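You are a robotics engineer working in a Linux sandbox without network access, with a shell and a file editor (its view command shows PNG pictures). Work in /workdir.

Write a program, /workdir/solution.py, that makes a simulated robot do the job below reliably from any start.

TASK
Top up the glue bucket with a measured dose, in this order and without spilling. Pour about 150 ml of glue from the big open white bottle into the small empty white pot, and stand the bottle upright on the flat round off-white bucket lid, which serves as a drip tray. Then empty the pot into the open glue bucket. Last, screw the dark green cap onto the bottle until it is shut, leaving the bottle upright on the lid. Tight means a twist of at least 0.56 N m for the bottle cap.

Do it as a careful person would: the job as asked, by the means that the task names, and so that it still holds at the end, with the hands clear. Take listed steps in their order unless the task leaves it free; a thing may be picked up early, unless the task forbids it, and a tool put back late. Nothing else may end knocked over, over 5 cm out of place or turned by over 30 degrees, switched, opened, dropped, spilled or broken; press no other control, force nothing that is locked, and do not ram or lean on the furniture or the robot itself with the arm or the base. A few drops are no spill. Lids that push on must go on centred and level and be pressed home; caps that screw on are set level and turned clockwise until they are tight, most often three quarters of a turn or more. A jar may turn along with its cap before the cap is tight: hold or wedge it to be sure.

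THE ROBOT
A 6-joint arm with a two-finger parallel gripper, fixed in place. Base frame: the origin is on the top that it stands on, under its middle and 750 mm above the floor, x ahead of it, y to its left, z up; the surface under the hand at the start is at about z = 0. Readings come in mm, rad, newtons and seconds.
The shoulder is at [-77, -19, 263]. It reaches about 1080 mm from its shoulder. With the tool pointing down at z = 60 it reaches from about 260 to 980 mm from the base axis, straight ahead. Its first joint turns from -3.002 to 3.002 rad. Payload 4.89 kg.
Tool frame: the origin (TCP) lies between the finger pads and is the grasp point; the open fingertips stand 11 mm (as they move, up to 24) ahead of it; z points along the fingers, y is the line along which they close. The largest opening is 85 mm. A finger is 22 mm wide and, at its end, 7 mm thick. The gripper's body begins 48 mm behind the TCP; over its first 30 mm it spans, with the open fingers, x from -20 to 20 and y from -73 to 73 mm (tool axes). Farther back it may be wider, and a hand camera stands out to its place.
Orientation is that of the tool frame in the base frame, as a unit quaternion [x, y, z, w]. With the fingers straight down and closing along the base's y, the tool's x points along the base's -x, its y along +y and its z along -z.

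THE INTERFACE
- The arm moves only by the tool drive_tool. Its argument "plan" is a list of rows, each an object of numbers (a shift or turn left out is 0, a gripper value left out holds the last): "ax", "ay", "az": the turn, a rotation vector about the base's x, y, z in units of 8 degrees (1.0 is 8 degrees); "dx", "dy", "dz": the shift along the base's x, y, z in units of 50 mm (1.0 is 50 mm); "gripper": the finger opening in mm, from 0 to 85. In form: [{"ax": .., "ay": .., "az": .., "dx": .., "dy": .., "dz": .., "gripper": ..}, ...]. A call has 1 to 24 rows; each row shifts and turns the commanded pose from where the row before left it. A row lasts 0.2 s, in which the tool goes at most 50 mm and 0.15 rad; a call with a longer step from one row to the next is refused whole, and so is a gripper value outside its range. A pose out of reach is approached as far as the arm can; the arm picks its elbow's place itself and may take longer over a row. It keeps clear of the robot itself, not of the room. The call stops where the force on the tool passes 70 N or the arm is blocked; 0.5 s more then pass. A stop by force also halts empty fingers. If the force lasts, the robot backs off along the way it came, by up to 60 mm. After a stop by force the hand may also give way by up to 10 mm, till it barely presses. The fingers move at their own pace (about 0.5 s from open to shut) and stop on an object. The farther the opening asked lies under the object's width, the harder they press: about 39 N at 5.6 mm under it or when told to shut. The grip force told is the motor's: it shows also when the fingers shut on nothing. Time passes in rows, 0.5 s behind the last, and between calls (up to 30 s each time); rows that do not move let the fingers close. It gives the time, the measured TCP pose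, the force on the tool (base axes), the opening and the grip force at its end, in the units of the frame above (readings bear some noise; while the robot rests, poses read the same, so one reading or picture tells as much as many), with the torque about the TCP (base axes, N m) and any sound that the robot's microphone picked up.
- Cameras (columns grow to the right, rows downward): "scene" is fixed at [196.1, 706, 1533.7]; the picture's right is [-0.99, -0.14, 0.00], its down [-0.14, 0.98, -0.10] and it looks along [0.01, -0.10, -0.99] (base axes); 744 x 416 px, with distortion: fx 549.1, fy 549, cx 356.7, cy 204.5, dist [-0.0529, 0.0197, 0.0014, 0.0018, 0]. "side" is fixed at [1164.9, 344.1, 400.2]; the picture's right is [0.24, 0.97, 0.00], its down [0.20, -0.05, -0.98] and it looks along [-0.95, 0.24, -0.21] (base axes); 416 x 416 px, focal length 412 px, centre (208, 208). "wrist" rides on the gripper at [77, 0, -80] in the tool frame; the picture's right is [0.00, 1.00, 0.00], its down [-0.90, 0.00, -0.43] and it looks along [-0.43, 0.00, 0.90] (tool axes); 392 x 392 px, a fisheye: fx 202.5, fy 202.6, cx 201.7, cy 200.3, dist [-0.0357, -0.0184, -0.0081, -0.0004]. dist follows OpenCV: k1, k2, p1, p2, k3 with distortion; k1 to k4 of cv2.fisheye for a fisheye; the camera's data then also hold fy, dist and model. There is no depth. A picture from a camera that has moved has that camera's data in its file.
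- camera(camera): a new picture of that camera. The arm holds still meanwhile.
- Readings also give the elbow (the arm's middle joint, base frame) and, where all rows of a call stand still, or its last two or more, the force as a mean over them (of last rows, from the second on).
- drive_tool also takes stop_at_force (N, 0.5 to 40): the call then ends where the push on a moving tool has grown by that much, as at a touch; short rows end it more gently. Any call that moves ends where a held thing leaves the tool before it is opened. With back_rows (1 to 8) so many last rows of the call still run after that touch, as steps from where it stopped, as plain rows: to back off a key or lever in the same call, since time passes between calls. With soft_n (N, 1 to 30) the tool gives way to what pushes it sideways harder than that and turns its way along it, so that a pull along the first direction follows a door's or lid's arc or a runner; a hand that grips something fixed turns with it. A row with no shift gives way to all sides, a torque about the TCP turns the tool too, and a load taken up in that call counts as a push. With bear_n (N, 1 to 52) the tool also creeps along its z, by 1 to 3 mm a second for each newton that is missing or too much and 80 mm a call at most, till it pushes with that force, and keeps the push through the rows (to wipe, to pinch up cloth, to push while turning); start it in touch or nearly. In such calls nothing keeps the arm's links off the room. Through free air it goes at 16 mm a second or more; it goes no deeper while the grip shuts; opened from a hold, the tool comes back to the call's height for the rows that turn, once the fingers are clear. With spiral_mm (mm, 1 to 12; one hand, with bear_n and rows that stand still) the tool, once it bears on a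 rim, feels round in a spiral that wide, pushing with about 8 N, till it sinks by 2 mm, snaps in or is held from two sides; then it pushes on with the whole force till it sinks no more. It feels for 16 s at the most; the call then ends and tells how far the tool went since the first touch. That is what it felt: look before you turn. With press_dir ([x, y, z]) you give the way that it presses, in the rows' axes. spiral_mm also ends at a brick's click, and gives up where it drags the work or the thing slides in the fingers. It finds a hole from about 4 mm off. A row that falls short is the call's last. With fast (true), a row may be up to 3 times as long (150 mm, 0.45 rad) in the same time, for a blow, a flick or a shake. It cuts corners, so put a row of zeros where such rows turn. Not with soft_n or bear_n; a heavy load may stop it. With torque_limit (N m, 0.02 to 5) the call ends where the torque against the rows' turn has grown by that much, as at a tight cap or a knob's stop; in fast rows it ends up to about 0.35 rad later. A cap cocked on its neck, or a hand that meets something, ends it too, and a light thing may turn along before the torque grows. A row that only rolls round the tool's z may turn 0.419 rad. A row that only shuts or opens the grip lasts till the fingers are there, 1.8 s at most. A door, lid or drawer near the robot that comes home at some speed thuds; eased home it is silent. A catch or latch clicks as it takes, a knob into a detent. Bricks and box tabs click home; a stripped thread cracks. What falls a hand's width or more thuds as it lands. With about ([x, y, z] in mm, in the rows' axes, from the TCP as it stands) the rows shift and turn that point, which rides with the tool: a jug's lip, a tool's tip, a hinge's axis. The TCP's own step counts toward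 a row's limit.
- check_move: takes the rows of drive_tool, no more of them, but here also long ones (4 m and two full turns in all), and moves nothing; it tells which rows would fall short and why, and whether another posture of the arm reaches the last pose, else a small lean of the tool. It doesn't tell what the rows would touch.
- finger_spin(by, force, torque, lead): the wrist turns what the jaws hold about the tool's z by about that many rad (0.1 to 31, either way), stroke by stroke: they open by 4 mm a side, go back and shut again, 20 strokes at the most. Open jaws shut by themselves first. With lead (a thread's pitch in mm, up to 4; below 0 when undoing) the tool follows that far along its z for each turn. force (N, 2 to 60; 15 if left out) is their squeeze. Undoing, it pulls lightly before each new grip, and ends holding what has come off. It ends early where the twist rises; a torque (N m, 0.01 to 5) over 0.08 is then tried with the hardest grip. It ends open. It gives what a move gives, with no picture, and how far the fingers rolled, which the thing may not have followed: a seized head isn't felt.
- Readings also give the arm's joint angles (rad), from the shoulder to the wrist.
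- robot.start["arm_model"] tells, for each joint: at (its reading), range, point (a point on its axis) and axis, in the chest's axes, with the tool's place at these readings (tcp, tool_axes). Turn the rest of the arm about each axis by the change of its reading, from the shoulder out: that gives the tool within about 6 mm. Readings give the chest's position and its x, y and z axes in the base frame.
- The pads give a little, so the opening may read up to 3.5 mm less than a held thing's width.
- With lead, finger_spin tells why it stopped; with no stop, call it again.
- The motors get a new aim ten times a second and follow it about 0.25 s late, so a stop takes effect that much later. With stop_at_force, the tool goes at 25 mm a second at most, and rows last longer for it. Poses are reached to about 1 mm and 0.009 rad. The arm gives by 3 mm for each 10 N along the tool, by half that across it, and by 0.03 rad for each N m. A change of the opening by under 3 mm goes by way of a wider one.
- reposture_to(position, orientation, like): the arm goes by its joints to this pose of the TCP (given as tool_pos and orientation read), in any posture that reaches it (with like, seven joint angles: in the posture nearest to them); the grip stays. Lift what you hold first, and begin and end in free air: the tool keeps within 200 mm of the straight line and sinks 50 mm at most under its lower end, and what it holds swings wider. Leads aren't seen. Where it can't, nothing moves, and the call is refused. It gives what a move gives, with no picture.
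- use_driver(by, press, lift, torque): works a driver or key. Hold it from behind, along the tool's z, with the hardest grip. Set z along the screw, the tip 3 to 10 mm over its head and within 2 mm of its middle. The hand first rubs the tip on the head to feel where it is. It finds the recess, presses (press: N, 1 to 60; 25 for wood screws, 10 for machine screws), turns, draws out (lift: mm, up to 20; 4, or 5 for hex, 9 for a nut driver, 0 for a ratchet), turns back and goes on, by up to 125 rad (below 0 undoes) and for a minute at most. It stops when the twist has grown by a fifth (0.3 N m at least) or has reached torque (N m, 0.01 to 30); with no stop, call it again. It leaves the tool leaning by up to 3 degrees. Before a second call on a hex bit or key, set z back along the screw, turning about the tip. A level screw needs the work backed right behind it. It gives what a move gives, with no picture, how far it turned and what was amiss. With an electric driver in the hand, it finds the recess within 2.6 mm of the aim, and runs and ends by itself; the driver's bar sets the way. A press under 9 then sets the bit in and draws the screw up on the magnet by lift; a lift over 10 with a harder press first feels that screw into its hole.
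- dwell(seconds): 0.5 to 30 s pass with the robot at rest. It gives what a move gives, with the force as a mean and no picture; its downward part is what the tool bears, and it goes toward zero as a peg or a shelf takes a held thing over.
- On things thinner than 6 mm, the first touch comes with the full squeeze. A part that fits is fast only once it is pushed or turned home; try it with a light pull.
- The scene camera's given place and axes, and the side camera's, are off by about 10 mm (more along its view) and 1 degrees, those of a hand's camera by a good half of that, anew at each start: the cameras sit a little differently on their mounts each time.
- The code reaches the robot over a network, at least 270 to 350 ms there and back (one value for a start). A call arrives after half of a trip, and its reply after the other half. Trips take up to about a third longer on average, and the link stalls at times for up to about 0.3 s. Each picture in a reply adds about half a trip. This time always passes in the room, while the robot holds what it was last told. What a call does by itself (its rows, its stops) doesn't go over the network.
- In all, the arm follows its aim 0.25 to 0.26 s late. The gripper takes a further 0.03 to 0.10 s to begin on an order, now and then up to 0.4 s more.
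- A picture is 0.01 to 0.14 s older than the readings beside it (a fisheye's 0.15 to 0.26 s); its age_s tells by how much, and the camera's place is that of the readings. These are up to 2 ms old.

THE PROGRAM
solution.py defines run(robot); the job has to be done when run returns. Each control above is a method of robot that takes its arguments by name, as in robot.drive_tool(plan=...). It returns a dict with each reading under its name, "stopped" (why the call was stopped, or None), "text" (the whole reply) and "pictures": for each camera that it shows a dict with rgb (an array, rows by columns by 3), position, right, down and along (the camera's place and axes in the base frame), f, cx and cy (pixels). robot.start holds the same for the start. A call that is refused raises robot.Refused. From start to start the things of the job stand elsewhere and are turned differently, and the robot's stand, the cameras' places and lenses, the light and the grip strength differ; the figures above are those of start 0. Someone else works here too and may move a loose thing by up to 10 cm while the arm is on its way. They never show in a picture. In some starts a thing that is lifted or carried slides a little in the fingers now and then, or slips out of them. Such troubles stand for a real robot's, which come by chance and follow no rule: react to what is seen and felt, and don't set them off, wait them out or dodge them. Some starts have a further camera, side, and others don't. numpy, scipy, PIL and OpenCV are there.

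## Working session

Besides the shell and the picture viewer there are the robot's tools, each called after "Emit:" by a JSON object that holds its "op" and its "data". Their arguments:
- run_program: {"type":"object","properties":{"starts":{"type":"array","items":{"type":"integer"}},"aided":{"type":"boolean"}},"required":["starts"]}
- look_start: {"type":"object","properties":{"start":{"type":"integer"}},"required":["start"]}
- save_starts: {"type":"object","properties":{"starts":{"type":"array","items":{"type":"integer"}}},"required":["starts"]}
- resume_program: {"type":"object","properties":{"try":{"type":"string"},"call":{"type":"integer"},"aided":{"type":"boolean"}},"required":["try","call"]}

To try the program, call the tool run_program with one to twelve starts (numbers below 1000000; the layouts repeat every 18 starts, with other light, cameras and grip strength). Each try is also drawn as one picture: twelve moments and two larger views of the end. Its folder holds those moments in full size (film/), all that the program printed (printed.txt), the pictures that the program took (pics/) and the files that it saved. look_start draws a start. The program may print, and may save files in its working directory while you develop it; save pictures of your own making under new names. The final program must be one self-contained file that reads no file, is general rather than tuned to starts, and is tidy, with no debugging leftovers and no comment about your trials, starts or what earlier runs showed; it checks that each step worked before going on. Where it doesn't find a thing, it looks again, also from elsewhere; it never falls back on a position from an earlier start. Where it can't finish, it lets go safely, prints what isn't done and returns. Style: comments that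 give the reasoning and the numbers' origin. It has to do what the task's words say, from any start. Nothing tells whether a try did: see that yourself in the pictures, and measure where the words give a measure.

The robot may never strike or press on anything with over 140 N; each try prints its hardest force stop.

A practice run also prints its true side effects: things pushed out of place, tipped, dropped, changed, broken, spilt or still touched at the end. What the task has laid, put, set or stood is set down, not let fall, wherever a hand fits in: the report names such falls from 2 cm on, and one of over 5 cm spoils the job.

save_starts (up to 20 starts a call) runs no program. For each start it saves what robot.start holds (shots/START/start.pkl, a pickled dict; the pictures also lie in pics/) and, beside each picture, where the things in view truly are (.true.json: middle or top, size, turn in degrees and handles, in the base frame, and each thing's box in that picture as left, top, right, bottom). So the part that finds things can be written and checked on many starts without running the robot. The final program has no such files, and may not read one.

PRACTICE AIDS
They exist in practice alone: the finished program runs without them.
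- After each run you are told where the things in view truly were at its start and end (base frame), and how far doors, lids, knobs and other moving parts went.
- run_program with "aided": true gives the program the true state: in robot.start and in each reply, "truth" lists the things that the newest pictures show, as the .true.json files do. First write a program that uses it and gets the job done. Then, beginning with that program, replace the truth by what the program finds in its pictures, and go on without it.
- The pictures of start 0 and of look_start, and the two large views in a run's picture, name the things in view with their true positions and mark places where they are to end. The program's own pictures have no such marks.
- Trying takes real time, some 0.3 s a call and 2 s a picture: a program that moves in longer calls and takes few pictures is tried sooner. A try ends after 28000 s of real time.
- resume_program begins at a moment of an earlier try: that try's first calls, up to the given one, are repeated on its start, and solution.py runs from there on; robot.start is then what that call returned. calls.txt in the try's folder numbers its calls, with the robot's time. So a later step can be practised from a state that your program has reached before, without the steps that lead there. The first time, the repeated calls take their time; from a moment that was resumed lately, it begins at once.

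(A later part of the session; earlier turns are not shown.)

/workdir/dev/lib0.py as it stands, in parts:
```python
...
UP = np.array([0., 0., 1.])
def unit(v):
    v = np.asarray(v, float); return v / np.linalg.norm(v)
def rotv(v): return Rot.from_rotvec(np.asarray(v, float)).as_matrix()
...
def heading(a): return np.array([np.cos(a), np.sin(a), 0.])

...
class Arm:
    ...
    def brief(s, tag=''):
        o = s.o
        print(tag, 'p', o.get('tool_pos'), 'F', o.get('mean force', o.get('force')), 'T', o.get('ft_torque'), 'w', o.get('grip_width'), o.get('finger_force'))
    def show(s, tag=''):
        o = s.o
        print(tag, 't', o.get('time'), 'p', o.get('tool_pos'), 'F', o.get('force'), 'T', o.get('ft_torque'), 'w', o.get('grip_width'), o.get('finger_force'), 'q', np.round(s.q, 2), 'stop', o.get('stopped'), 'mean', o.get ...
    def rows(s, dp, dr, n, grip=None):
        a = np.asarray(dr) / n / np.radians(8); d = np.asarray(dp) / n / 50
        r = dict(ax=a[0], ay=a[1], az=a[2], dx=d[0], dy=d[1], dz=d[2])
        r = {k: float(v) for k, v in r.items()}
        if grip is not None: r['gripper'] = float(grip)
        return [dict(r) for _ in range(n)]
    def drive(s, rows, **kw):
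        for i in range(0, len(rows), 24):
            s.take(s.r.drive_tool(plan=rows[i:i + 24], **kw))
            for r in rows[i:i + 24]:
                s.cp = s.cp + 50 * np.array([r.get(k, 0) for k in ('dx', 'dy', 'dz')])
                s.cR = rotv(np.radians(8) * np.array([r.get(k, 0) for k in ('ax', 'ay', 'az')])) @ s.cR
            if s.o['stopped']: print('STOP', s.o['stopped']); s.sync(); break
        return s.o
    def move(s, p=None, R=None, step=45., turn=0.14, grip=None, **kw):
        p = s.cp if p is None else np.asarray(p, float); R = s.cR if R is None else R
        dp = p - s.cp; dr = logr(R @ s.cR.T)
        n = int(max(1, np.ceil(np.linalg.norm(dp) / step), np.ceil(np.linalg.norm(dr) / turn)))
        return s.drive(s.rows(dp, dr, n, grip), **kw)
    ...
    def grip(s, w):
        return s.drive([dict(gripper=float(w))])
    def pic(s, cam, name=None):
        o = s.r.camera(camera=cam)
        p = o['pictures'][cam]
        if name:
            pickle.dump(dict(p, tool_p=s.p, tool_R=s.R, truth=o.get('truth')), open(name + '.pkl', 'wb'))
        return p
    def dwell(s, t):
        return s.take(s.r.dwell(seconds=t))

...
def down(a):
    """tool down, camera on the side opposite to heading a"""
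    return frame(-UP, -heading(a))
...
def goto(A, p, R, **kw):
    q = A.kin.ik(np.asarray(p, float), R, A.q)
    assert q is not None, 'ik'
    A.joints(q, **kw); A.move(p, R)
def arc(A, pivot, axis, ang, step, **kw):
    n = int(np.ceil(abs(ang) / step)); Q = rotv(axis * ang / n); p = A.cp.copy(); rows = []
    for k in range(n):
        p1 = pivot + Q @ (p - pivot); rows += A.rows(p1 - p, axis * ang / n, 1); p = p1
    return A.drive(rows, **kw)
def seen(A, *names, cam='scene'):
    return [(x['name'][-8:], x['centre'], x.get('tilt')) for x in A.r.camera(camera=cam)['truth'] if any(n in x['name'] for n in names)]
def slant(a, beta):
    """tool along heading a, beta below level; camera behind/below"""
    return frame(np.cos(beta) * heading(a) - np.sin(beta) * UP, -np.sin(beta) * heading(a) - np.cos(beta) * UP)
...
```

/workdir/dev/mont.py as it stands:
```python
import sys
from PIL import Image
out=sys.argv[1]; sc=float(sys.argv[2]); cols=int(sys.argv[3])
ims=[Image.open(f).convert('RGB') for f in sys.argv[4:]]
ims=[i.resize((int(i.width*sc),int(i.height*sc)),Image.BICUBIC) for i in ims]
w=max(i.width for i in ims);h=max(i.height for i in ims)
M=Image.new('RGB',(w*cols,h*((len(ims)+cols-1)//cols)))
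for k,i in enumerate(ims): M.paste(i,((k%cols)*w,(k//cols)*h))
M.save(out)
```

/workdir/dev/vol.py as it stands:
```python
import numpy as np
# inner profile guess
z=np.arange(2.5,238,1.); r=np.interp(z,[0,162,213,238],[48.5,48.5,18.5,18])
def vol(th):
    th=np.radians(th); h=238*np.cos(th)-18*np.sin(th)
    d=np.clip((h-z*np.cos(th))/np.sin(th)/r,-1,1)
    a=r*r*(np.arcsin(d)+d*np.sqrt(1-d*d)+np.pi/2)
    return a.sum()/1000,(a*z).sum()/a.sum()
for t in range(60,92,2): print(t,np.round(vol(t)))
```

```bash
cd /workdir/dev; cat > e12.py <<'EOF'
def run(robot):
    A = Arm(robot)
    a = np.radians(78); u = heading(a); b = np.array([609, 216, 60.])
    piv = b + 48 * u; ax = np.cross(UP, u); th = 5
    A.pic('wrist')
    for t in (7, 9, 11, 12, 13, 14, 15, 17, 19, 22, 26, 30):
        arc(A, piv, ax, np.radians(t - th), np.radians(1.0)); th = t; A.brief(str(t))
        if A.o['grip_width'] < 30: break
        if t in (11, 15): A.pic('wrist'); print(seen(A, 'refill', cam='side'))
EOF
cat lib0.py e12.py > ../solution.py
```

```text
(no output)
```

Emit:
{"op": "resume_program", "data": {"try": "013_start2", "call": 64, "aided": true}}

```text
start 2: the program ran to its end; ended at 146 s after 17 calls; force stops 0; side effects: glue bottle is still touched; picture: runs/014_start2/film.png
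truly, at the start (base frame, mm): glue refill bottle middle [137.0, 880.0, 119.0], turned 99.0 degrees; glue pot middle [390.0, 830.0, 45.0], turned -63.0 degrees; bucket lid middle [280.0, 620.0, 5.0], turned -180.0 degrees; glue bucket middle [269.0, 323.0, 95.0], turned -172.0 degrees; honeycomb pad middle [399.0, 75.0, 314.0], turned -80.0 degrees; honeycomb pad middle [261.0, 93.0, 314.0], turned -83.0 degrees; honeycomb pad middle [404.0, 77.0, 284.0], turned -80.0 degrees; honeycomb pad middle [262.0, 96.0, 284.0], turned -84.0 degrees; honeycomb pad middle [405.0, 77.0, 254.0], turned -80.0 degrees; honeycomb pad middle [260.0, 93.0, 254.0], turned -82.0 degrees; honeycomb pad middle [403.0, 73.0, 224.0], turned -79.0 degrees; honeycomb pad middle [257.0, 94.0, 224.0], turned -83.0 degrees; honeycomb pad middle [408.0, 69.0, 194.0], turned -80.0 degrees; honeycomb pad middle [256.0, 96.0, 194.0], turned -83.0 degrees; honeycomb pad middle [405.0, 75.0, 164.0], turned -80.0 degrees; honeycomb pad middle [457.0, -111.0, 344.0], turned -81.0 degrees
truly, at the end (base frame, mm): glue refill bottle middle [626.0, 290.0, 184.0], turned 94.0 degrees; glue pot middle [673.0, 511.0, 45.0], turned -99.0 degrees; bucket lid middle [280.0, 620.0, 5.0], turned -180.0 degrees; glue bucket middle [269.0, 323.0, 95.0], turned -172.0 degrees; honeycomb pad middle [607.0, 258.0, 45.0], turned 174.0 degrees; honeycomb pad middle [606.0, 256.0, 15.0], turned 173.0 degrees; foam strip middle [494.0, 426.0, 14.0]; honeycomb pad middle [404.0, 77.0, 284.0], turned -80.0 degrees; honeycomb pad middle [405.0, 77.0, 254.0], turned -80.0 degrees; honeycomb pad middle [399.0, 75.0, 314.0], turned -80.0 degrees; honeycomb pad middle [403.0, 73.0, 224.0], turned -79.0 degrees; honeycomb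 pad middle [408.0, 69.0, 194.0], turned -80.0 degrees; two-ply block middle [722.0, 44.0, 90.0], turned 175.0 degrees; honeycomb pad middle [405.0, 75.0, 164.0], turned -80.0 degrees; bucket handle middle [322.0, 330.0, 94.0], turned to -135.0 degrees (shut -135.0, open 135.0); honeycomb pad middle [408.0, 75.0, 135.0], turned -80.0 degrees
truly, parts that move: bucket handle turns from -135 (shut) to 135 (open) degrees: -135 at the start, -135 to -135 on the way, -135 at the end
7 p [612.5, 233.3, 303.5] F [1.0, -0.3, -4.0] T [0.01, -0.02, 0.02] w 38.0 43.8
9 p [614.6, 242.2, 304.4] F [-0.4, -0.5, -4.0] T [0.01, 0.15, -0.01] w 38.0 43.0
11 p [616.7, 251.0, 304.7] F [0.3, -1.5, -7.5] T [-0.12, -0.04, -0.01] w 38.0 43.5
[('l bottle', [615.0, 242.0, 183.0], 10)]
12 p [618.0, 255.6, 304.9] F [0.8, -0.7, -7.6] T [0.05, 0.01, 0.05] w 38.0 44.0
13 p [618.8, 259.5, 304.9] F [-0.1, -0.8, -7.8] T [-0.11, 0.02, 0.02] w 38.0 43.6
14 p [619.3, 264.0, 305.2] F [-0.4, -0.3, -8.3] T [-0.04, -0.12, 0.0] w 38.0 43.1
15 p [620.3, 267.6, 305.4] F [0.2, -0.8, -8.7] T [0.02, -0.02, 0.01] w 38.0 42.8
[('l bottle', [619.0, 257.0, 183.0], 10)]
17 p [621.9, 276.0, 304.9] F [-1.2, -0.3, -4.1] T [-0.02, 0.0, 0.0] w 38.0 43.1
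19 p [623.3, 284.5, 304.9] F [-0.6, -1.0, -4.8] T [-0.04, -0.05, 0.01] w 38.0 43.3
22 p [626.4, 296.3, 304.1] F [0.0, -1.2, -0.8] T [-0.02, 0.02, -0.03] w 38.0 42.8
26 p [629.7, 313.4, 302.2] F [0.0, -1.8, 2.0] T [-0.11, -0.06, 0.01] w 38.0 43.3
30 p [633.9, 329.3, 299.7] F [-0.3, -0.3, 7.0] T [0.02, 0.1, 0.0] w 38.0 43.4
```

```bash
cd /workdir; ls runs/014_start2/pics; python3 dev/mont.py pics/z.png 1.0 3 $(ls runs/014_start2/pics/*.png | tail -n 5)
```

```text
087_wrist.json
087_wrist.png
091_wrist.json
091_wrist.png
092_side.json
092_side.png
098_wrist.json
098_wrist.png
099_side.json
099_side.png
```

View /workdir/pics/z.png

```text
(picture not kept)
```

```bash
cd /workdir/dev; cat >> lib0.py <<'EOF'
def neck_deep(b, R, z0=220.5, s0=10.):
    return b + z0 * UP - s0 * R[:, 2] - 11 * R[:, 0]
def mforce(A, n=3):
    A.drive([{} if False else dict(dx=0.)] * n); return np.array(A.o['mean force'])
EOF
cat > e12.py <<'EOF'
def run(robot):
    A = Arm(robot)
    a = np.radians(78); u = heading(a); b = np.array([609, 216, 60.])
    be = np.radians(37); R = slant(a, be); g = neck_deep(b, R)
    A.move(g - 40 * R[:, 2], R); A.dwell(3); F0 = np.array(A.o['mean force']); print('F0', F0)
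    A.move(g, step=15); A.grip(0); A.dwell(1); A.show('neck')
    piv = b + 45 * u; ax = np.cross(UP, u); th = 0
    off = R.T @ (b + 229 * UP - g)
    while th < 74:
        d = 2 if th < 10 else 4
        F = np.array(A.o['mean force']); neck = A.cp + A.cR @ off; er = unit(neck - piv)
        want = np.interp(th, [0, 40, 70], [3, 3, 0])
        corr = er * np.clip((F @ er - want) * 0.15, -1, 1)
        Q = rotv(ax * np.radians(d)); p1 = piv + Q @ (A.cp + corr - piv)
        A.drive(A.rows(p1 - A.cp, ax * np.radians(d), 3) + [dict(dx=0.)] * 5); th += d
        F = np.array(A.o['mean force']); neck = A.p + A.R @ off; er = unit(neck - piv)
        print(th, 'neck', np.round([(neck - b) @ u, neck[2] - 60], 1), 'L %.1f Fu %.2f Fz %.2f Fr %.2f Fs %.2f T %.2f' % (np.linalg.norm(neck - piv), F @ u, F[2], F @ er, F @ ax, np.array(A.o['ft_torque']) @ ax), A.o['grip_width'])
        if A.o['grip_width'] < 30: break
        if th in (10, 30, 50, 74): print(seen(A, 'refill', cam='wrist'))
EOF
cat lib0.py e12.py > ../solution.py
```

```text
(no output)
```

Emit:
{"op": "resume_program", "data": {"try": "013_start2", "call": 60, "aided": true}}

```text
start 2: the program ran to its end; ended at 184 s after 30 calls; force stops 0; side effects: glue bottle tipped; glue bottle is still touched; picture: runs/015_start2/film.png
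truly, at the start (base frame, mm): glue refill bottle middle [137.0, 880.0, 119.0], turned 99.0 degrees; glue pot middle [390.0, 830.0, 45.0], turned -63.0 degrees; bucket lid middle [280.0, 620.0, 5.0], turned -180.0 degrees; glue bucket middle [269.0, 323.0, 95.0], turned -172.0 degrees; honeycomb pad middle [399.0, 75.0, 314.0], turned -80.0 degrees; honeycomb pad middle [261.0, 93.0, 314.0], turned -83.0 degrees; honeycomb pad middle [404.0, 77.0, 284.0], turned -80.0 degrees; honeycomb pad middle [262.0, 96.0, 284.0], turned -84.0 degrees; honeycomb pad middle [405.0, 77.0, 254.0], turned -80.0 degrees; honeycomb pad middle [260.0, 93.0, 254.0], turned -82.0 degrees; honeycomb pad middle [403.0, 73.0, 224.0], turned -79.0 degrees; honeycomb pad middle [257.0, 94.0, 224.0], turned -83.0 degrees; honeycomb pad middle [408.0, 69.0, 194.0], turned -80.0 degrees; honeycomb pad middle [256.0, 96.0, 194.0], turned -83.0 degrees; honeycomb pad middle [405.0, 75.0, 164.0], turned -80.0 degrees; honeycomb pad middle [457.0, -111.0, 344.0], turned -81.0 degrees
truly, at the end (base frame, mm): glue refill bottle middle [640.0, 357.0, 137.0], turned 124.0 degrees; glue pot middle [673.0, 511.0, 45.0], turned -99.0 degrees; bucket lid middle [280.0, 620.0, 5.0], turned -180.0 degrees; glue bucket middle [269.0, 323.0, 95.0], turned -172.0 degrees; foam strip middle [494.0, 426.0, 14.0]; honeycomb pad middle [606.0, 250.0, 45.0], turned 174.0 degrees; honeycomb pad middle [606.0, 253.0, 15.0], turned 173.0 degrees; empty sachet middle [402.0, 482.0, 5.0], its own corners [[380.0, 501.0, 0.0], [372.0, 476.0, 1.0], [421.0, 458.0, 4.0], [431.0, 492.0, 0.0]], 76% lying open; wrapper scrap middle [385.0, 414.0, 3.0], turned 180.0 degrees; bucket handle middle [322.0, 330.0, 94.0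], turned to -135.0 degrees (shut -135.0, open 135.0); two-ply block middle [722.0, 44.0, 90.0], turned 175.0 degrees; foil scrap middle [246.0, 485.0, 3.0], turned -180.0 degrees
truly, parts that move: bucket handle turns from -135 (shut) to 135 (open) degrees: -135 at the start, -135 to -135 on the way, -135 at the end
F0 [ 0.05 -0.05 -0.16]
neck t 131.6 p [610.1, 214.4, 295.4] F [-0.7, -0.5, 0.0] T [0.01, -0.09, 0.04] w 38.8 43.9 q [-0.22  0.19  2.03  2.22  0.65 -1.58] stop None mean [-0.58, -0.27, -0.32] err [ 1.4 -0.3  0.1] [-0.2 -0.1 -0. ]
2 neck [  8.3 230.1] L 233.1 Fu -1.52 Fz 0.05 Fr 0.29 Fs 0.09 T -0.05 38.8
4 neck [ 16.  230.8] L 232.6 Fu -1.73 Fz 0.35 Fr 0.56 Fs -0.22 T -0.03 38.8
6 neck [ 24.4 231.4] L 232.3 Fu -1.21 Fz -0.41 Fr -0.30 Fs -0.41 T -0.02 38.8
8 neck [ 31.7 231.7] L 232.1 Fu -1.07 Fz 2.45 Fr 2.51 Fs -0.07 T -0.06 38.8
10 neck [ 39.8 231.9] L 231.9 Fu -1.12 Fz 0.22 Fr 0.24 Fs 0.23 T -0.04 38.8
[('l bottle', [615.0, 240.0, 182.0], 8)]
14 neck [ 56.7 231.5] L 231.8 Fu -1.13 Fz 2.49 Fr 2.43 Fs -0.12 T -0.02 38.8
18 neck [ 72.9 230.4] L 232.1 Fu -0.76 Fz 3.44 Fr 3.32 Fs -0.28 T 0.03 38.8
22 neck [ 88.6 228.4] L 232.6 Fu -0.91 Fz 3.12 Fr 2.89 Fs 0.20 T -0.01 38.8
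26 neck [104.3 225.9] L 233.6 Fu 0.22 Fz 7.16 Fr 6.98 Fs 0.58 T 0.02 38.8
30 neck [120.  222.2] L 234.5 Fu 0.76 Fz 6.48 Fr 6.38 Fs -0.48 T 0.03 38.5
[('l bottle', [625.0, 283.0, 183.0], 27)]
34 neck [135.5 216.9] L 235.1 Fu 1.75 Fz 7.14 Fr 7.26 Fs 0.27 T 0.10 38.5
38 neck [150.6 210.2] L 235.2 Fu 2.12 Fz 5.25 Fr 5.64 Fs 0.40 T 0.06 38.5
42 neck [165.3 201.8] L 234.9 Fu 2.16 Fz 3.56 Fr 4.16 Fs -0.35 T 0.04 38.5
46 neck [178.4 192.1] L 233.9 Fu 2.29 Fz 2.81 Fr 3.62 Fs -0.01 T 0.05 38.5
50 neck [191.4 181.9] L 233.5 Fu 0.74 Fz -0.13 Fr 0.37 Fs -0.18 T 0.04 38.5
[('l bottle', [632.0, 320.0, 171.0], 50)]
54 neck [203.3 171.1] L 233.1 Fu 0.76 Fz -0.61 Fr 0.07 Fs -0.09 T 0.04 38.5
58 neck [214.7 159.2] L 232.7 Fu 0.89 Fz -1.14 Fr -0.13 Fs -0.28 T 0.06 38.5
62 neck [225.1 146.5] L 232.2 Fu 0.67 Fz -1.98 Fr -0.73 Fs 0.01 T 0.04 38.5
66 neck [234.3 133.1] L 231.4 Fu 0.81 Fz -1.97 Fr -0.47 Fs 0.45 T -0.02 38.5
70 neck [242.9 119.8] L 231.4 Fu -0.53 Fz -3.71 Fr -2.37 Fs -0.06 T -0.10 38.5
74 neck [251.1 105.8] L 231.7 Fu 0.34 Fz -3.25 Fr -1.18 Fs 0.12 T -0.02 38.5
[('l bottle', [640.0, 357.0, 137.0], 75)]
```

```bash
cd /workdir/dev; tail -n 2 ../runs/015_start2/calls.txt; cat > e12.py <<'EOF'
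def run(robot):
    A = Arm(robot)
    a = np.radians(78); u = heading(a); b = np.array([609, 216, 60.])
    be = np.radians(37); R = slant(a, be); g = neck_deep(b, R)
    piv = b + 45 * u; ax = np.cross(UP, u); th = 74
    off = R.T @ (b + 229 * UP - g)
    F = np.zeros(3)
    while th < 84:
        neck = A.cp + A.cR @ off; er = unit(neck - piv)
        d = 2 if th < 78 else 1
        Q = rotv(ax * np.radians(d)); p1 = piv + Q @ (A.cp - piv)
        A.drive(A.rows(p1 - A.cp, ax * np.radians(d), 3) + [dict(dx=0.)] * 2); th += d
        for k in range(2):
            A.dwell(4)
            F = np.array(A.o['mean force']); neck = A.p + A.R @ off; er = unit(neck - piv); et = np.cross(ax, er)
            print(th, 'neck', np.round([(neck - b) @ u, neck[2] - 60], 1), 'Ft %.2f Fr %.2f T %.2f' % (F @ et, F @ er, np.array(A.o['ft_torque']) @ ax), A.o['grip_width'], [l for l in A.o['text'].split('\n') if 'ound' in l or 'hear' in l])
        A.pic('wrist')
    print([x for x in robot.camera(camera='wrist')['truth'] if 'glue' in x['name']])
    A.pic('scene'); A.pic('side')
EOF
cat lib0.py e12.py > ../solution.py
```

```text
89 183.7 s drive_tool
90 184.0 s camera
```

Emit:
{"op": "resume_program", "data": {"try": "015_start2", "call": 90, "aided": true}}

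```text
start 2: the program ran to its end; ended at 281 s after 35 calls; force stops 0; side effects: glue bottle tipped; glue bottle is still touched; picture: runs/016_start2/film.png
truly, at the start (base frame, mm): glue refill bottle middle [137.0, 880.0, 119.0], turned 99.0 degrees; glue pot middle [390.0, 830.0, 45.0], turned -63.0 degrees; bucket lid middle [280.0, 620.0, 5.0], turned -180.0 degrees; glue bucket middle [269.0, 323.0, 95.0], turned -172.0 degrees; honeycomb pad middle [399.0, 75.0, 314.0], turned -80.0 degrees; honeycomb pad middle [261.0, 93.0, 314.0], turned -83.0 degrees; honeycomb pad middle [404.0, 77.0, 284.0], turned -80.0 degrees; honeycomb pad middle [262.0, 96.0, 284.0], turned -84.0 degrees; honeycomb pad middle [405.0, 77.0, 254.0], turned -80.0 degrees; honeycomb pad middle [260.0, 93.0, 254.0], turned -82.0 degrees; honeycomb pad middle [403.0, 73.0, 224.0], turned -79.0 degrees; honeycomb pad middle [257.0, 94.0, 224.0], turned -83.0 degrees; honeycomb pad middle [408.0, 69.0, 194.0], turned -80.0 degrees; honeycomb pad middle [256.0, 96.0, 194.0], turned -83.0 degrees; honeycomb pad middle [405.0, 75.0, 164.0], turned -80.0 degrees; honeycomb pad middle [457.0, -111.0, 344.0], turned -81.0 degrees
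truly, at the end (base frame, mm): glue refill bottle middle [642.0, 368.0, 119.0], turned 149.0 degrees; glue pot middle [673.0, 511.0, 45.0], turned -99.0 degrees; bucket lid middle [280.0, 620.0, 5.0], turned -180.0 degrees; glue bucket middle [269.0, 323.0, 95.0], turned -172.0 degrees; foam strip middle [494.0, 426.0, 14.0]; honeycomb pad middle [606.0, 250.0, 45.0], turned 174.0 degrees; honeycomb pad middle [606.0, 253.0, 15.0], turned 173.0 degrees; empty sachet middle [402.0, 482.0, 5.0], its own corners [[380.0, 501.0, 0.0], [372.0, 476.0, 1.0], [421.0, 458.0, 4.0], [431.0, 492.0, 0.0]], 76% lying open; wrapper scrap middle [385.0, 414.0, 3.0], turned 180.0 degrees; bucket handle middle [322.0, 330.0, 94.0], turned to -135.0 degrees (shut -135.0, open 135.0); foil scrap middle [246.0, 485.0, 3.0], turned -180.0 degrees; foam sheet middle [1070.0, 362.0, 8.0]; two-ply block middle [722.0, 44.0, 90.0], turned 175.0 degrees
truly, parts that move: bucket handle turns from -135 (shut) to 135 (open) degrees: -135 at the start, -135 to -135 on the way, -135 at the end
76 neck [254.3  98.3] Ft 3.51 Fr -1.68 T -0.12 38.3 []
76 neck [254.3  98.2] Ft 3.49 Fr -1.58 T -0.06 38.3 []
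78 neck [257.3  91.1] Ft 3.56 Fr -1.47 T -0.10 38.3 []
78 neck [257.3  91. ] Ft 3.64 Fr -1.48 T -0.08 38.3 []
79 neck [259.5  87.1] Ft 3.80 Fr -1.59 T -0.10 38.3 []
79 neck [259.5  87.1] Ft 3.93 Fr -1.49 T -0.08 38.3 []
80 neck [260.6  82.9] Ft 3.77 Fr -1.37 T -0.08 38.3 []
80 neck [260.6  82.9] Ft 3.90 Fr -1.46 T -0.08 38.3 []
81 neck [262.4  79.6] Ft 4.31 Fr -1.44 T -0.13 38.3 []
81 neck [262.4  79.7] Ft 4.21 Fr -1.41 T -0.08 38.3 []
82 neck [263.6  76.1] Ft 4.25 Fr -1.38 T -0.11 38.3 []
82 neck [263.6  76.1] Ft 4.30 Fr -1.55 T -0.15 38.3 []
83 neck [265.   72.4] Ft 4.25 Fr -1.23 T -0.14 38.3 []
83 neck [265.   72.4] Ft 4.29 Fr -1.40 T -0.11 38.3 []
84 neck [265.7  68.8] Ft 3.96 Fr -1.31 T -0.08 38.3 []
84 neck [265.7  68.8] Ft 4.28 Fr -1.31 T -0.06 38.3 []
[{'name': 'glue refill bottle', 'centre': [642.0, 368.0, 119.0], 'size': [100.0, 100.0, 238.0], 'yaw': 148.0, 'tilt': 85, 'foot_top_z': [47.0, 191.0]}, {'name': 'glue pot', 'centre': [673.0, 511.0, 45.0], 'size': [110.0, 107.0, 90.0], 'yaw': -99.0, 'tilt': 0, 'foot_top_z': [0.0, 90.0]}, {'name': 'glue bucket', 'centre': [269.0, 323.0, 95.0], 'size': [185.0, 182.0, 190.0], 'yaw': -172.0, 'tilt': 0, 'foot_top_z': [0.0, 190.0]}]
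```

```bash
cd /workdir; ls runs/016_start2/pics/*.png; python3 dev/mont.py pics/z.png 0.9 3 $(ls runs/016_start2/pics/*wrist.png | sed -n '1p;5p;8p')
```

```text
runs/016_start2/pics/120_wrist.png
runs/016_start2/pics/125_wrist.png
runs/016_start2/pics/130_wrist.png
runs/016_start2/pics/135_wrist.png
runs/016_start2/pics/140_wrist.png
runs/016_start2/pics/145_wrist.png
runs/016_start2/pics/149_wrist.png
runs/016_start2/pics/154_wrist.png
runs/016_start2/pics/159_wrist.png
runs/016_start2/pics/160_wrist.png
runs/016_start2/pics/161_scene.png
runs/016_start2/pics/162_side.png
```

View /workdir/pics/z.png

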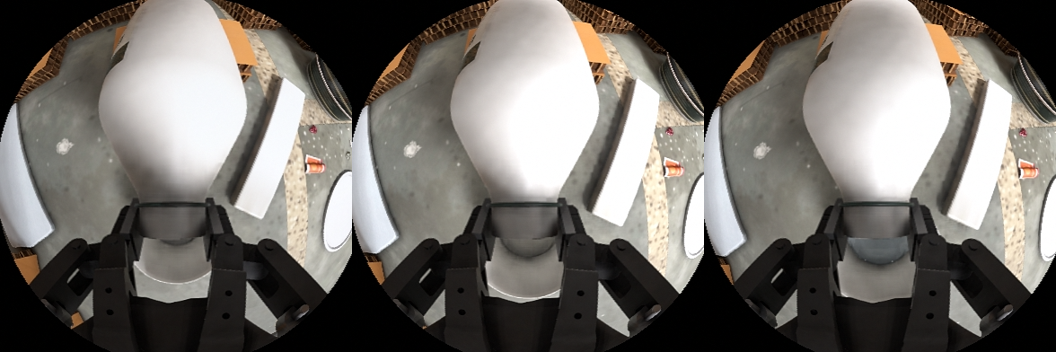

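```bash
cd /workdir; python3 -c "
from PIL import Image
import glob
f=sorted(glob.glob('runs/016_start2/pics/*wrist.png'))[3:9]
M=Image.new('RGB',(1080,640))
for k,x in enumerate(f): M.paste(Image.open(x).crop((140,230,260,337)).resize((360,320),Image.BICUBIC),((k%3)*360,(k//3)*320))
M.save('pics/z.png')"; tail -n 1 runs/016_start2/calls.txt
cd dev; cat > e12.py <<'EOF'
def run(robot):
    A = Arm(robot)
    a = np.radians(78); u = heading(a); b = np.array([609, 216, 60.])
    be = np.radians(37); R = slant(a, be); g = neck_deep(b, R)
    piv = b + 45 * u; ax = np.cross(UP, u); th = 84
    off = R.T @ (b + 229 * UP - g)
    A.dwell(30); A.brief('wait'); A.pic('wrist'); A.dwell(30); A.brief('wait'); A.pic('wrist')
    want = F = np.zeros(3); corr = 0
    while th > 0:
        d = -2 if th <= 12 else -4
        neck = A.cp + A.cR @ off; er = unit(neck - piv)
        want = np.interp(th, [0, 40, 70], [3, 3, -1])
        if th < 84: corr = er * np.clip((F @ er - want) * 0.15, -1, 1)
        Q = rotv(ax * np.radians(d)); p1 = piv + Q @ (A.cp + corr - piv)
        A.drive(A.rows(p1 - A.cp, ax * np.radians(d), 3) + [dict(dx=0.)] * 5); th += d
        if th == 76: A.dwell(8)
        F = np.array(A.o['mean force']); neck = A.p + A.R @ off; er = unit(neck - piv)
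        print(th, np.round([(neck - b) @ u, neck[2] - 60], 1), 'L %.1f Ft %.2f Fr %.2f T %.2f' % (np.linalg.norm(neck - piv), F @ np.cross(ax, er), F @ er, np.array(A.o['ft_torque']) @ ax), A.o['grip_width'])
        if A.o['grip_width'] < 30: return
    print(seen(A, 'refill', cam='wrist'))
    p = A.cp.copy(); A.move(p + 12 * UP, step=3); A.dwell(8); A.brief('weigh'); A.move(p, step=2); A.dwell(1); A.brief('down')
    A.grip(85); A.move(A.cp - 60 * A.cR[:, 2]); A.dwell(8); A.brief('zero'); A.move(A.cp + 100 * UP)
    pot = np.array([673, 511, 0.])
    goto(A, pot + [0, -40, 400], down(1.9)); A.move(pot + [0, 0, 150]); A.pic('wrist', 'potfull')
EOF
cat lib0.py e12.py > ../solution.py
```

```text
125 281.1 s camera
```

View /workdir/pics/z.png

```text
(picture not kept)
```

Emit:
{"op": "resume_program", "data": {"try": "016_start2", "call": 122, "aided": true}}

```text
start 2: the program ran to its end; ended at 445 s after 42 calls; force stops 0; side effects: none; picture: runs/017_start2/film.png
truly, at the start (base frame, mm): glue refill bottle middle [137.0, 880.0, 119.0], turned 99.0 degrees; glue pot middle [390.0, 830.0, 45.0], turned -63.0 degrees; bucket lid middle [280.0, 620.0, 5.0], turned -180.0 degrees; glue bucket middle [269.0, 323.0, 95.0], turned -172.0 degrees; honeycomb pad middle [399.0, 75.0, 314.0], turned -80.0 degrees; honeycomb pad middle [261.0, 93.0, 314.0], turned -83.0 degrees; honeycomb pad middle [404.0, 77.0, 284.0], turned -80.0 degrees; honeycomb pad middle [262.0, 96.0, 284.0], turned -84.0 degrees; honeycomb pad middle [405.0, 77.0, 254.0], turned -80.0 degrees; honeycomb pad middle [260.0, 93.0, 254.0], turned -82.0 degrees; honeycomb pad middle [403.0, 73.0, 224.0], turned -79.0 degrees; honeycomb pad middle [257.0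, 94.0, 224.0], turned -83.0 degrees; honeycomb pad middle [408.0, 69.0, 194.0], turned -80.0 degrees; honeycomb pad middle [256.0, 96.0, 194.0], turned -83.0 degrees; honeycomb pad middle [405.0, 75.0, 164.0], turned -80.0 degrees; honeycomb pad middle [457.0, -111.0, 344.0], turned -81.0 degrees
truly, at the end (base frame, mm): glue refill bottle middle [610.0, 218.0, 179.0], turned 93.0 degrees; glue pot middle [673.0, 511.0, 45.0], turned -99.0 degrees; bucket lid middle [280.0, 620.0, 5.0], turned -180.0 degrees; glue bucket middle [269.0, 323.0, 95.0], turned -172.0 degrees; foam strip middle [494.0, 426.0, 14.0]; honeycomb pad middle [605.0, 251.0, 45.0], turned 173.0 degrees; honeycomb pad middle [606.0, 253.0, 15.0], turned 173.0 degrees; empty sachet middle [402.0, 482.0, 5.0], its own corners [[380.0, 501.0, 0.0], [372.0, 476.0, 1.0], [421.0, 458.0, 4.0], [431.0, 492.0, 0.0]], 76% lying open; wrapper scrap middle [385.0, 414.0, 3.0], turned 180.0 degrees; bucket handle middle [322.0, 330.0, 94.0], turned to -135.0 degrees (shut -135.0, open 135.0); foam sheet middle [1070.0, 362.0, 8.0]
truly, parts that move: bucket handle turns from -135 (shut) to 135 (open) degrees: -135 at the start, -135 to -135 on the way, -135 at the end
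wait p [666.7, 481.8, 131.0] F [-0.05, 0.09, -4.41] T [0.09, -0.06, 0.03] w 38.3 44.5
wait p [666.7, 481.8, 131.0] F [0.0, 0.04, -4.36] T [0.03, -0.09, -0.03] w 38.3 44.5
80 [260.9  83.2] L 231.4 Ft 4.16 Fr -1.39 T -0.03 38.3
76 [253.7  98.1] L 230.6 Ft 3.36 Fr -1.53 T -0.08 38.3
72 [246.7 113.1] L 231.2 Ft 3.37 Fr -2.38 T -0.14 38.3
68 [237.7 126.7] L 230.6 Ft 2.62 Fr -1.55 T -0.04 38.2
64 [228.4 139.9] L 230.7 Ft 2.27 Fr -1.95 T -0.08 38.2
60 [217.7 152.3] L 230.3 Ft 1.58 Fr -0.40 T 0.01 38.2
56 [206.8 163.7] L 230.1 Ft 1.44 Fr -1.99 T -0.05 38.2
52 [194.8 174.5] L 230.0 Ft 1.01 Fr -0.62 T 0.00 38.2
48 [181.5 184.7] L 229.7 Ft 0.63 Fr -0.53 T 0.05 38.2
44 [168.6 193.5] L 229.6 Ft 0.68 Fr -0.04 T -0.02 38.2
40 [154.1 201.8] L 229.4 Ft 0.31 Fr 1.42 T 0.04 38.2
36 [140.  208.9] L 229.5 Ft 0.16 Fr -0.33 T -0.09 38.2
32 [125.  215.3] L 229.7 Ft -0.23 Fr 1.27 T 0.02 38.2
28 [109.3 220.5] L 229.7 Ft -0.32 Fr 2.53 T -0.07 38.2
24 [ 94.2 224.5] L 229.8 Ft -0.70 Fr 3.58 T -0.01 38.2
20 [ 78.2 227.7] L 230.1 Ft -0.89 Fr 3.02 T -0.02 38.2
16 [ 62.9 230.1] L 230.8 Ft -0.67 Fr 4.86 T -0.01 38.2
12 [ 47.2 231.7] L 231.7 Ft -0.53 Fr 6.07 T -0.03 38.2
10 [ 38.6 232.3] L 232.3 Ft -0.16 Fr 8.00 T -0.05 38.2
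8 [ 30.2 232.4] L 232.8 Ft -0.42 Fr 7.17 T -0.05 38.2
6 [ 22.  232.6] L 233.7 Ft -1.11 Fr 5.54 T -0.05 38.2
4 [ 14.4 232.1] L 234.1 Ft -0.62 Fr 8.29 T -0.07 38.2
2 [  5.8 231.1] L 234.5 Ft -1.19 Fr 5.49 T -0.04 38.2
0 [ -1.3 230.1] L 234.7 Ft 1.58 Fr 6.01 T -0.01 38.2
[('l bottle', [609.0, 214.0, 178.0], 0)]
weigh p [609.1, 213.7, 303.5] F [0.07, 0.01, -11.1] T [-0.05, 0.01, 0.0] w 38.2 43.9
down p [609.3, 213.5, 296.6] F [0.29, 0.92, 6.19] T [0.02, 0.23, -0.01] w 37.5 44.2
zero p [600.1, 167.7, 329.8] F [0.0, 0.07, -0.04] T [-0.01, 0.02, -0.03] w 85.2 0.0
```

```bash
cd /workdir/dev; python3 vol.py | tail -n 8; cat > e12.py <<'EOF'
def run(robot):
    A = Arm(robot)
    a = np.radians(78); u = heading(a); b = np.array([609, 216, 60.])
    be = np.radians(37); R = slant(a, be); g = neck_deep(b, R)
    piv = b + 45 * u; ax = np.cross(UP, u); th = 84
    off = R.T @ (b + 229 * UP - g)
    def rep():
        F = np.array(A.o['mean force']); neck = A.p + A.R @ off; er = unit(neck - piv)
        print(th, np.round([(neck - b) @ u, neck[2] - 60], 1), 'L %.1f Ft %.2f Fr %.2f T %.2f' % (np.linalg.norm(neck - piv), F @ np.cross(ax, er), F @ er, np.array(A.o['ft_torque']) @ ax), A.o['grip_width'])
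        return F
    for k in range(3):
        Q = rotv(ax * np.radians(1)); p1 = piv + Q @ (A.cp - piv)
        A.drive(A.rows(p1 - A.cp, ax * np.radians(1), 3)); th += 1
        for j in range(3 if k < 2 else 6):
            A.dwell(2 if j < 2 else 6); rep(); A.pic('wrist', 'p%d_%d' % (th, j))
    want = F = np.zeros(3); corr = 0
    while th > 0:
        d = -3 if th == 87 else -2 if th <= 12 else -4
        neck = A.cp + A.cR @ off; er = unit(neck - piv)
        want = np.interp(th, [0, 40, 70], [3, 3, -1])
        if th < 84: corr = er * np.clip((F @ er - want) * 0.15, -1, 1)
        Q = rotv(ax * np.radians(d)); p1 = piv + Q @ (A.cp + corr - piv)
        A.drive(A.rows(p1 - A.cp, ax * np.radians(d), 3) + [dict(dx=0.)] * 5); th += d
        if th == 76: A.dwell(8); rep()
        F = np.array(A.o['mean force'])
        if A.o['grip_width'] < 30: return
    p = A.cp.copy(); A.move(p + 12 * UP, step=3); A.dwell(12); A.brief('weigh'); A.move(p + 1.5 * UP, step=2); A.dwell(1); A.brief('down')
    A.grip(85); A.move(A.cp - 60 * A.cR[:, 2]); A.dwell(8); A.brief('zero'); A.move(A.cp + 100 * UP)
    pot = np.array([673, 511, 0.])
    goto(A, pot + [0, -40, 400], down(1.9)); A.move(pot + [0, 0, 120]); A.pic('wrist', 'potfull')
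    A.move(pot + 40 * heading(1.9) + [0, 0, 120]); A.pic('wrist', 'potfull2')
EOF
cat lib0.py e12.py > ../solution.py
```

```text
76 [977.  83.]
78 [893.  83.]
80 [804.  83.]
82 [714.  84.]
84 [622.  85.]
86 [531.  87.]
88 [442.  89.]
90 [356.  92.]
```

Emit:
{"op": "resume_program", "data": {"try": "016_start2", "call": 122, "aided": true}}

```text
start 2: the program ran to its end; ended at 459 s after 67 calls; force stops 0; side effects: none; picture: runs/018_start2/film.png
truly, at the start (base frame, mm): glue refill bottle middle [137.0, 880.0, 119.0], turned 99.0 degrees; glue pot middle [390.0, 830.0, 45.0], turned -63.0 degrees; bucket lid middle [280.0, 620.0, 5.0], turned -180.0 degrees; glue bucket middle [269.0, 323.0, 95.0], turned -172.0 degrees; honeycomb pad middle [399.0, 75.0, 314.0], turned -80.0 degrees; honeycomb pad middle [261.0, 93.0, 314.0], turned -83.0 degrees; honeycomb pad middle [404.0, 77.0, 284.0], turned -80.0 degrees; honeycomb pad middle [262.0, 96.0, 284.0], turned -84.0 degrees; honeycomb pad middle [405.0, 77.0, 254.0], turned -80.0 degrees; honeycomb pad middle [260.0, 93.0, 254.0], turned -82.0 degrees; honeycomb pad middle [403.0, 73.0, 224.0], turned -79.0 degrees; honeycomb pad middle [257.0, 94.0, 224.0], turned -83.0 degrees; honeycomb pad middle [408.0, 69.0, 194.0], turned -80.0 degrees; honeycomb pad middle [256.0, 96.0, 194.0], turned -83.0 degrees; honeycomb pad middle [405.0, 75.0, 164.0], turned -80.0 degrees; honeycomb pad middle [457.0, -111.0, 344.0], turned -81.0 degrees
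truly, at the end (base frame, mm): glue refill bottle middle [610.0, 218.0, 179.0], turned 93.0 degrees; glue pot middle [673.0, 511.0, 45.0], turned -99.0 degrees; bucket lid middle [280.0, 620.0, 5.0], turned -180.0 degrees; glue bucket middle [269.0, 323.0, 95.0], turned -172.0 degrees; foam strip middle [494.0, 426.0, 14.0]; empty sachet middle [402.0, 482.0, 5.0], its own corners [[380.0, 501.0, 0.0], [372.0, 476.0, 1.0], [421.0, 458.0, 4.0], [431.0, 492.0, 0.0]], 76% lying open; honeycomb pad middle [605.0, 252.0, 45.0], turned 174.0 degrees; honeycomb pad middle [606.0, 254.0, 15.0], turned 173.0 degrees; wrapper scrap middle [385.0, 414.0, 3.0], turned 180.0 degrees; bucket handle middle [322.0, 330.0, 94.0], turned to -135.0 degrees (shut -135.0, open 135.0); foil scrap middle [246.0, 485.0, 3.0], turned -180.0 degrees
truly, parts that move: bucket handle turns from -135 (shut) to 135 (open) degrees: -135 at the start, -135 to -135 on the way, -135 at the end
85 [267.5  64.4] L 231.6 Ft 4.40 Fr -1.46 T -0.19 38.6
85 [267.4  64.4] L 231.5 Ft 4.23 Fr -1.15 T -0.15 38.6
85 [267.4  64.4] L 231.5 Ft 4.24 Fr -1.27 T -0.08 38.6
86 [268.1  60.8] L 231.3 Ft 4.22 Fr -1.16 T -0.01 38.6
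86 [268.2  60.8] L 231.3 Ft 4.10 Fr -1.08 T -0.02 38.6
86 [268.2  60.8] L 231.3 Ft 4.26 Fr -1.20 T -0.07 38.6
87 [269.3  57. ] L 231.4 Ft 4.03 Fr -1.13 T -0.06 38.6
87 [269.3  57. ] L 231.4 Ft 4.40 Fr -1.12 T -0.04 38.6
87 [269.3  57.1] L 231.4 Ft 4.28 Fr -1.12 T -0.05 38.6
87 [269.3  57.1] L 231.4 Ft 4.22 Fr -1.19 T -0.14 38.6
87 [269.3  57. ] L 231.4 Ft 4.25 Fr -1.13 T -0.11 38.6
87 [269.3  57. ] L 231.4 Ft 4.33 Fr -1.15 T -0.05 38.6
76 [254.4  98.3] L 231.3 Ft 3.47 Fr -1.57 T -0.10 38.6
weigh p [610.0, 214.7, 303.9] F [-0.07, 0.04, -10.99] T [-0.06, -0.01, 0.02] w 37.7 43.6
down p [609.5, 213.3, 297.1] F [0.14, 0.74, -1.16] T [-0.02, 0.06, -0.02] w 37.7 44.0
zero p [600.6, 166.9, 330.2] F [-0.05, 0.02, -0.01] T [0.0, 0.01, 0.02] w 85.2 0.1
```

```bash
cd /workdir; ls runs/018_start2/pics/*.png | wc -l; python3 -c "
from PIL import Image
import glob
f=sorted(glob.glob('runs/018_start2/pics/*wrist.png'))
print(f)
M=Image.new('RGB',(960,320+392))
for k,x in enumerate([f[i] for i in (0,2,5,6,8,9,10,11)]): M.paste(Image.open(x).crop((140,240,260,320)).resize((240,160),Image.BICUBIC),((k%4)*240,(k//4)*160))
M.paste(Image.open(f[-2]),(0,320));M.paste(Image.open(f[-1]),(400,320))
M.save('pics/z.png')"
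```

```text
15
['runs/018_start2/pics/162_wrist.png', 'runs/018_start2/pics/165_wrist.png', 'runs/018_start2/pics/167_wrist.png', 'runs/018_start2/pics/170_wrist.png', 'runs/018_start2/pics/173_wrist.png', 'runs/018_start2/pics/175_wrist.png', 'runs/018_start2/pics/177_wrist.png', 'runs/018_start2/pics/181_wrist.png', 'runs/018_start2/pics/183_wrist.png', 'runs/018_start2/pics/185_wrist.png', 'runs/018_start2/pics/188_wrist.png', 'runs/018_start2/pics/190_wrist.png', 'runs/018_start2/pics/192_wrist.png', 'runs/018_start2/pics/235_wrist.png', 'runs/018_start2/pics/237_wrist.png']
```

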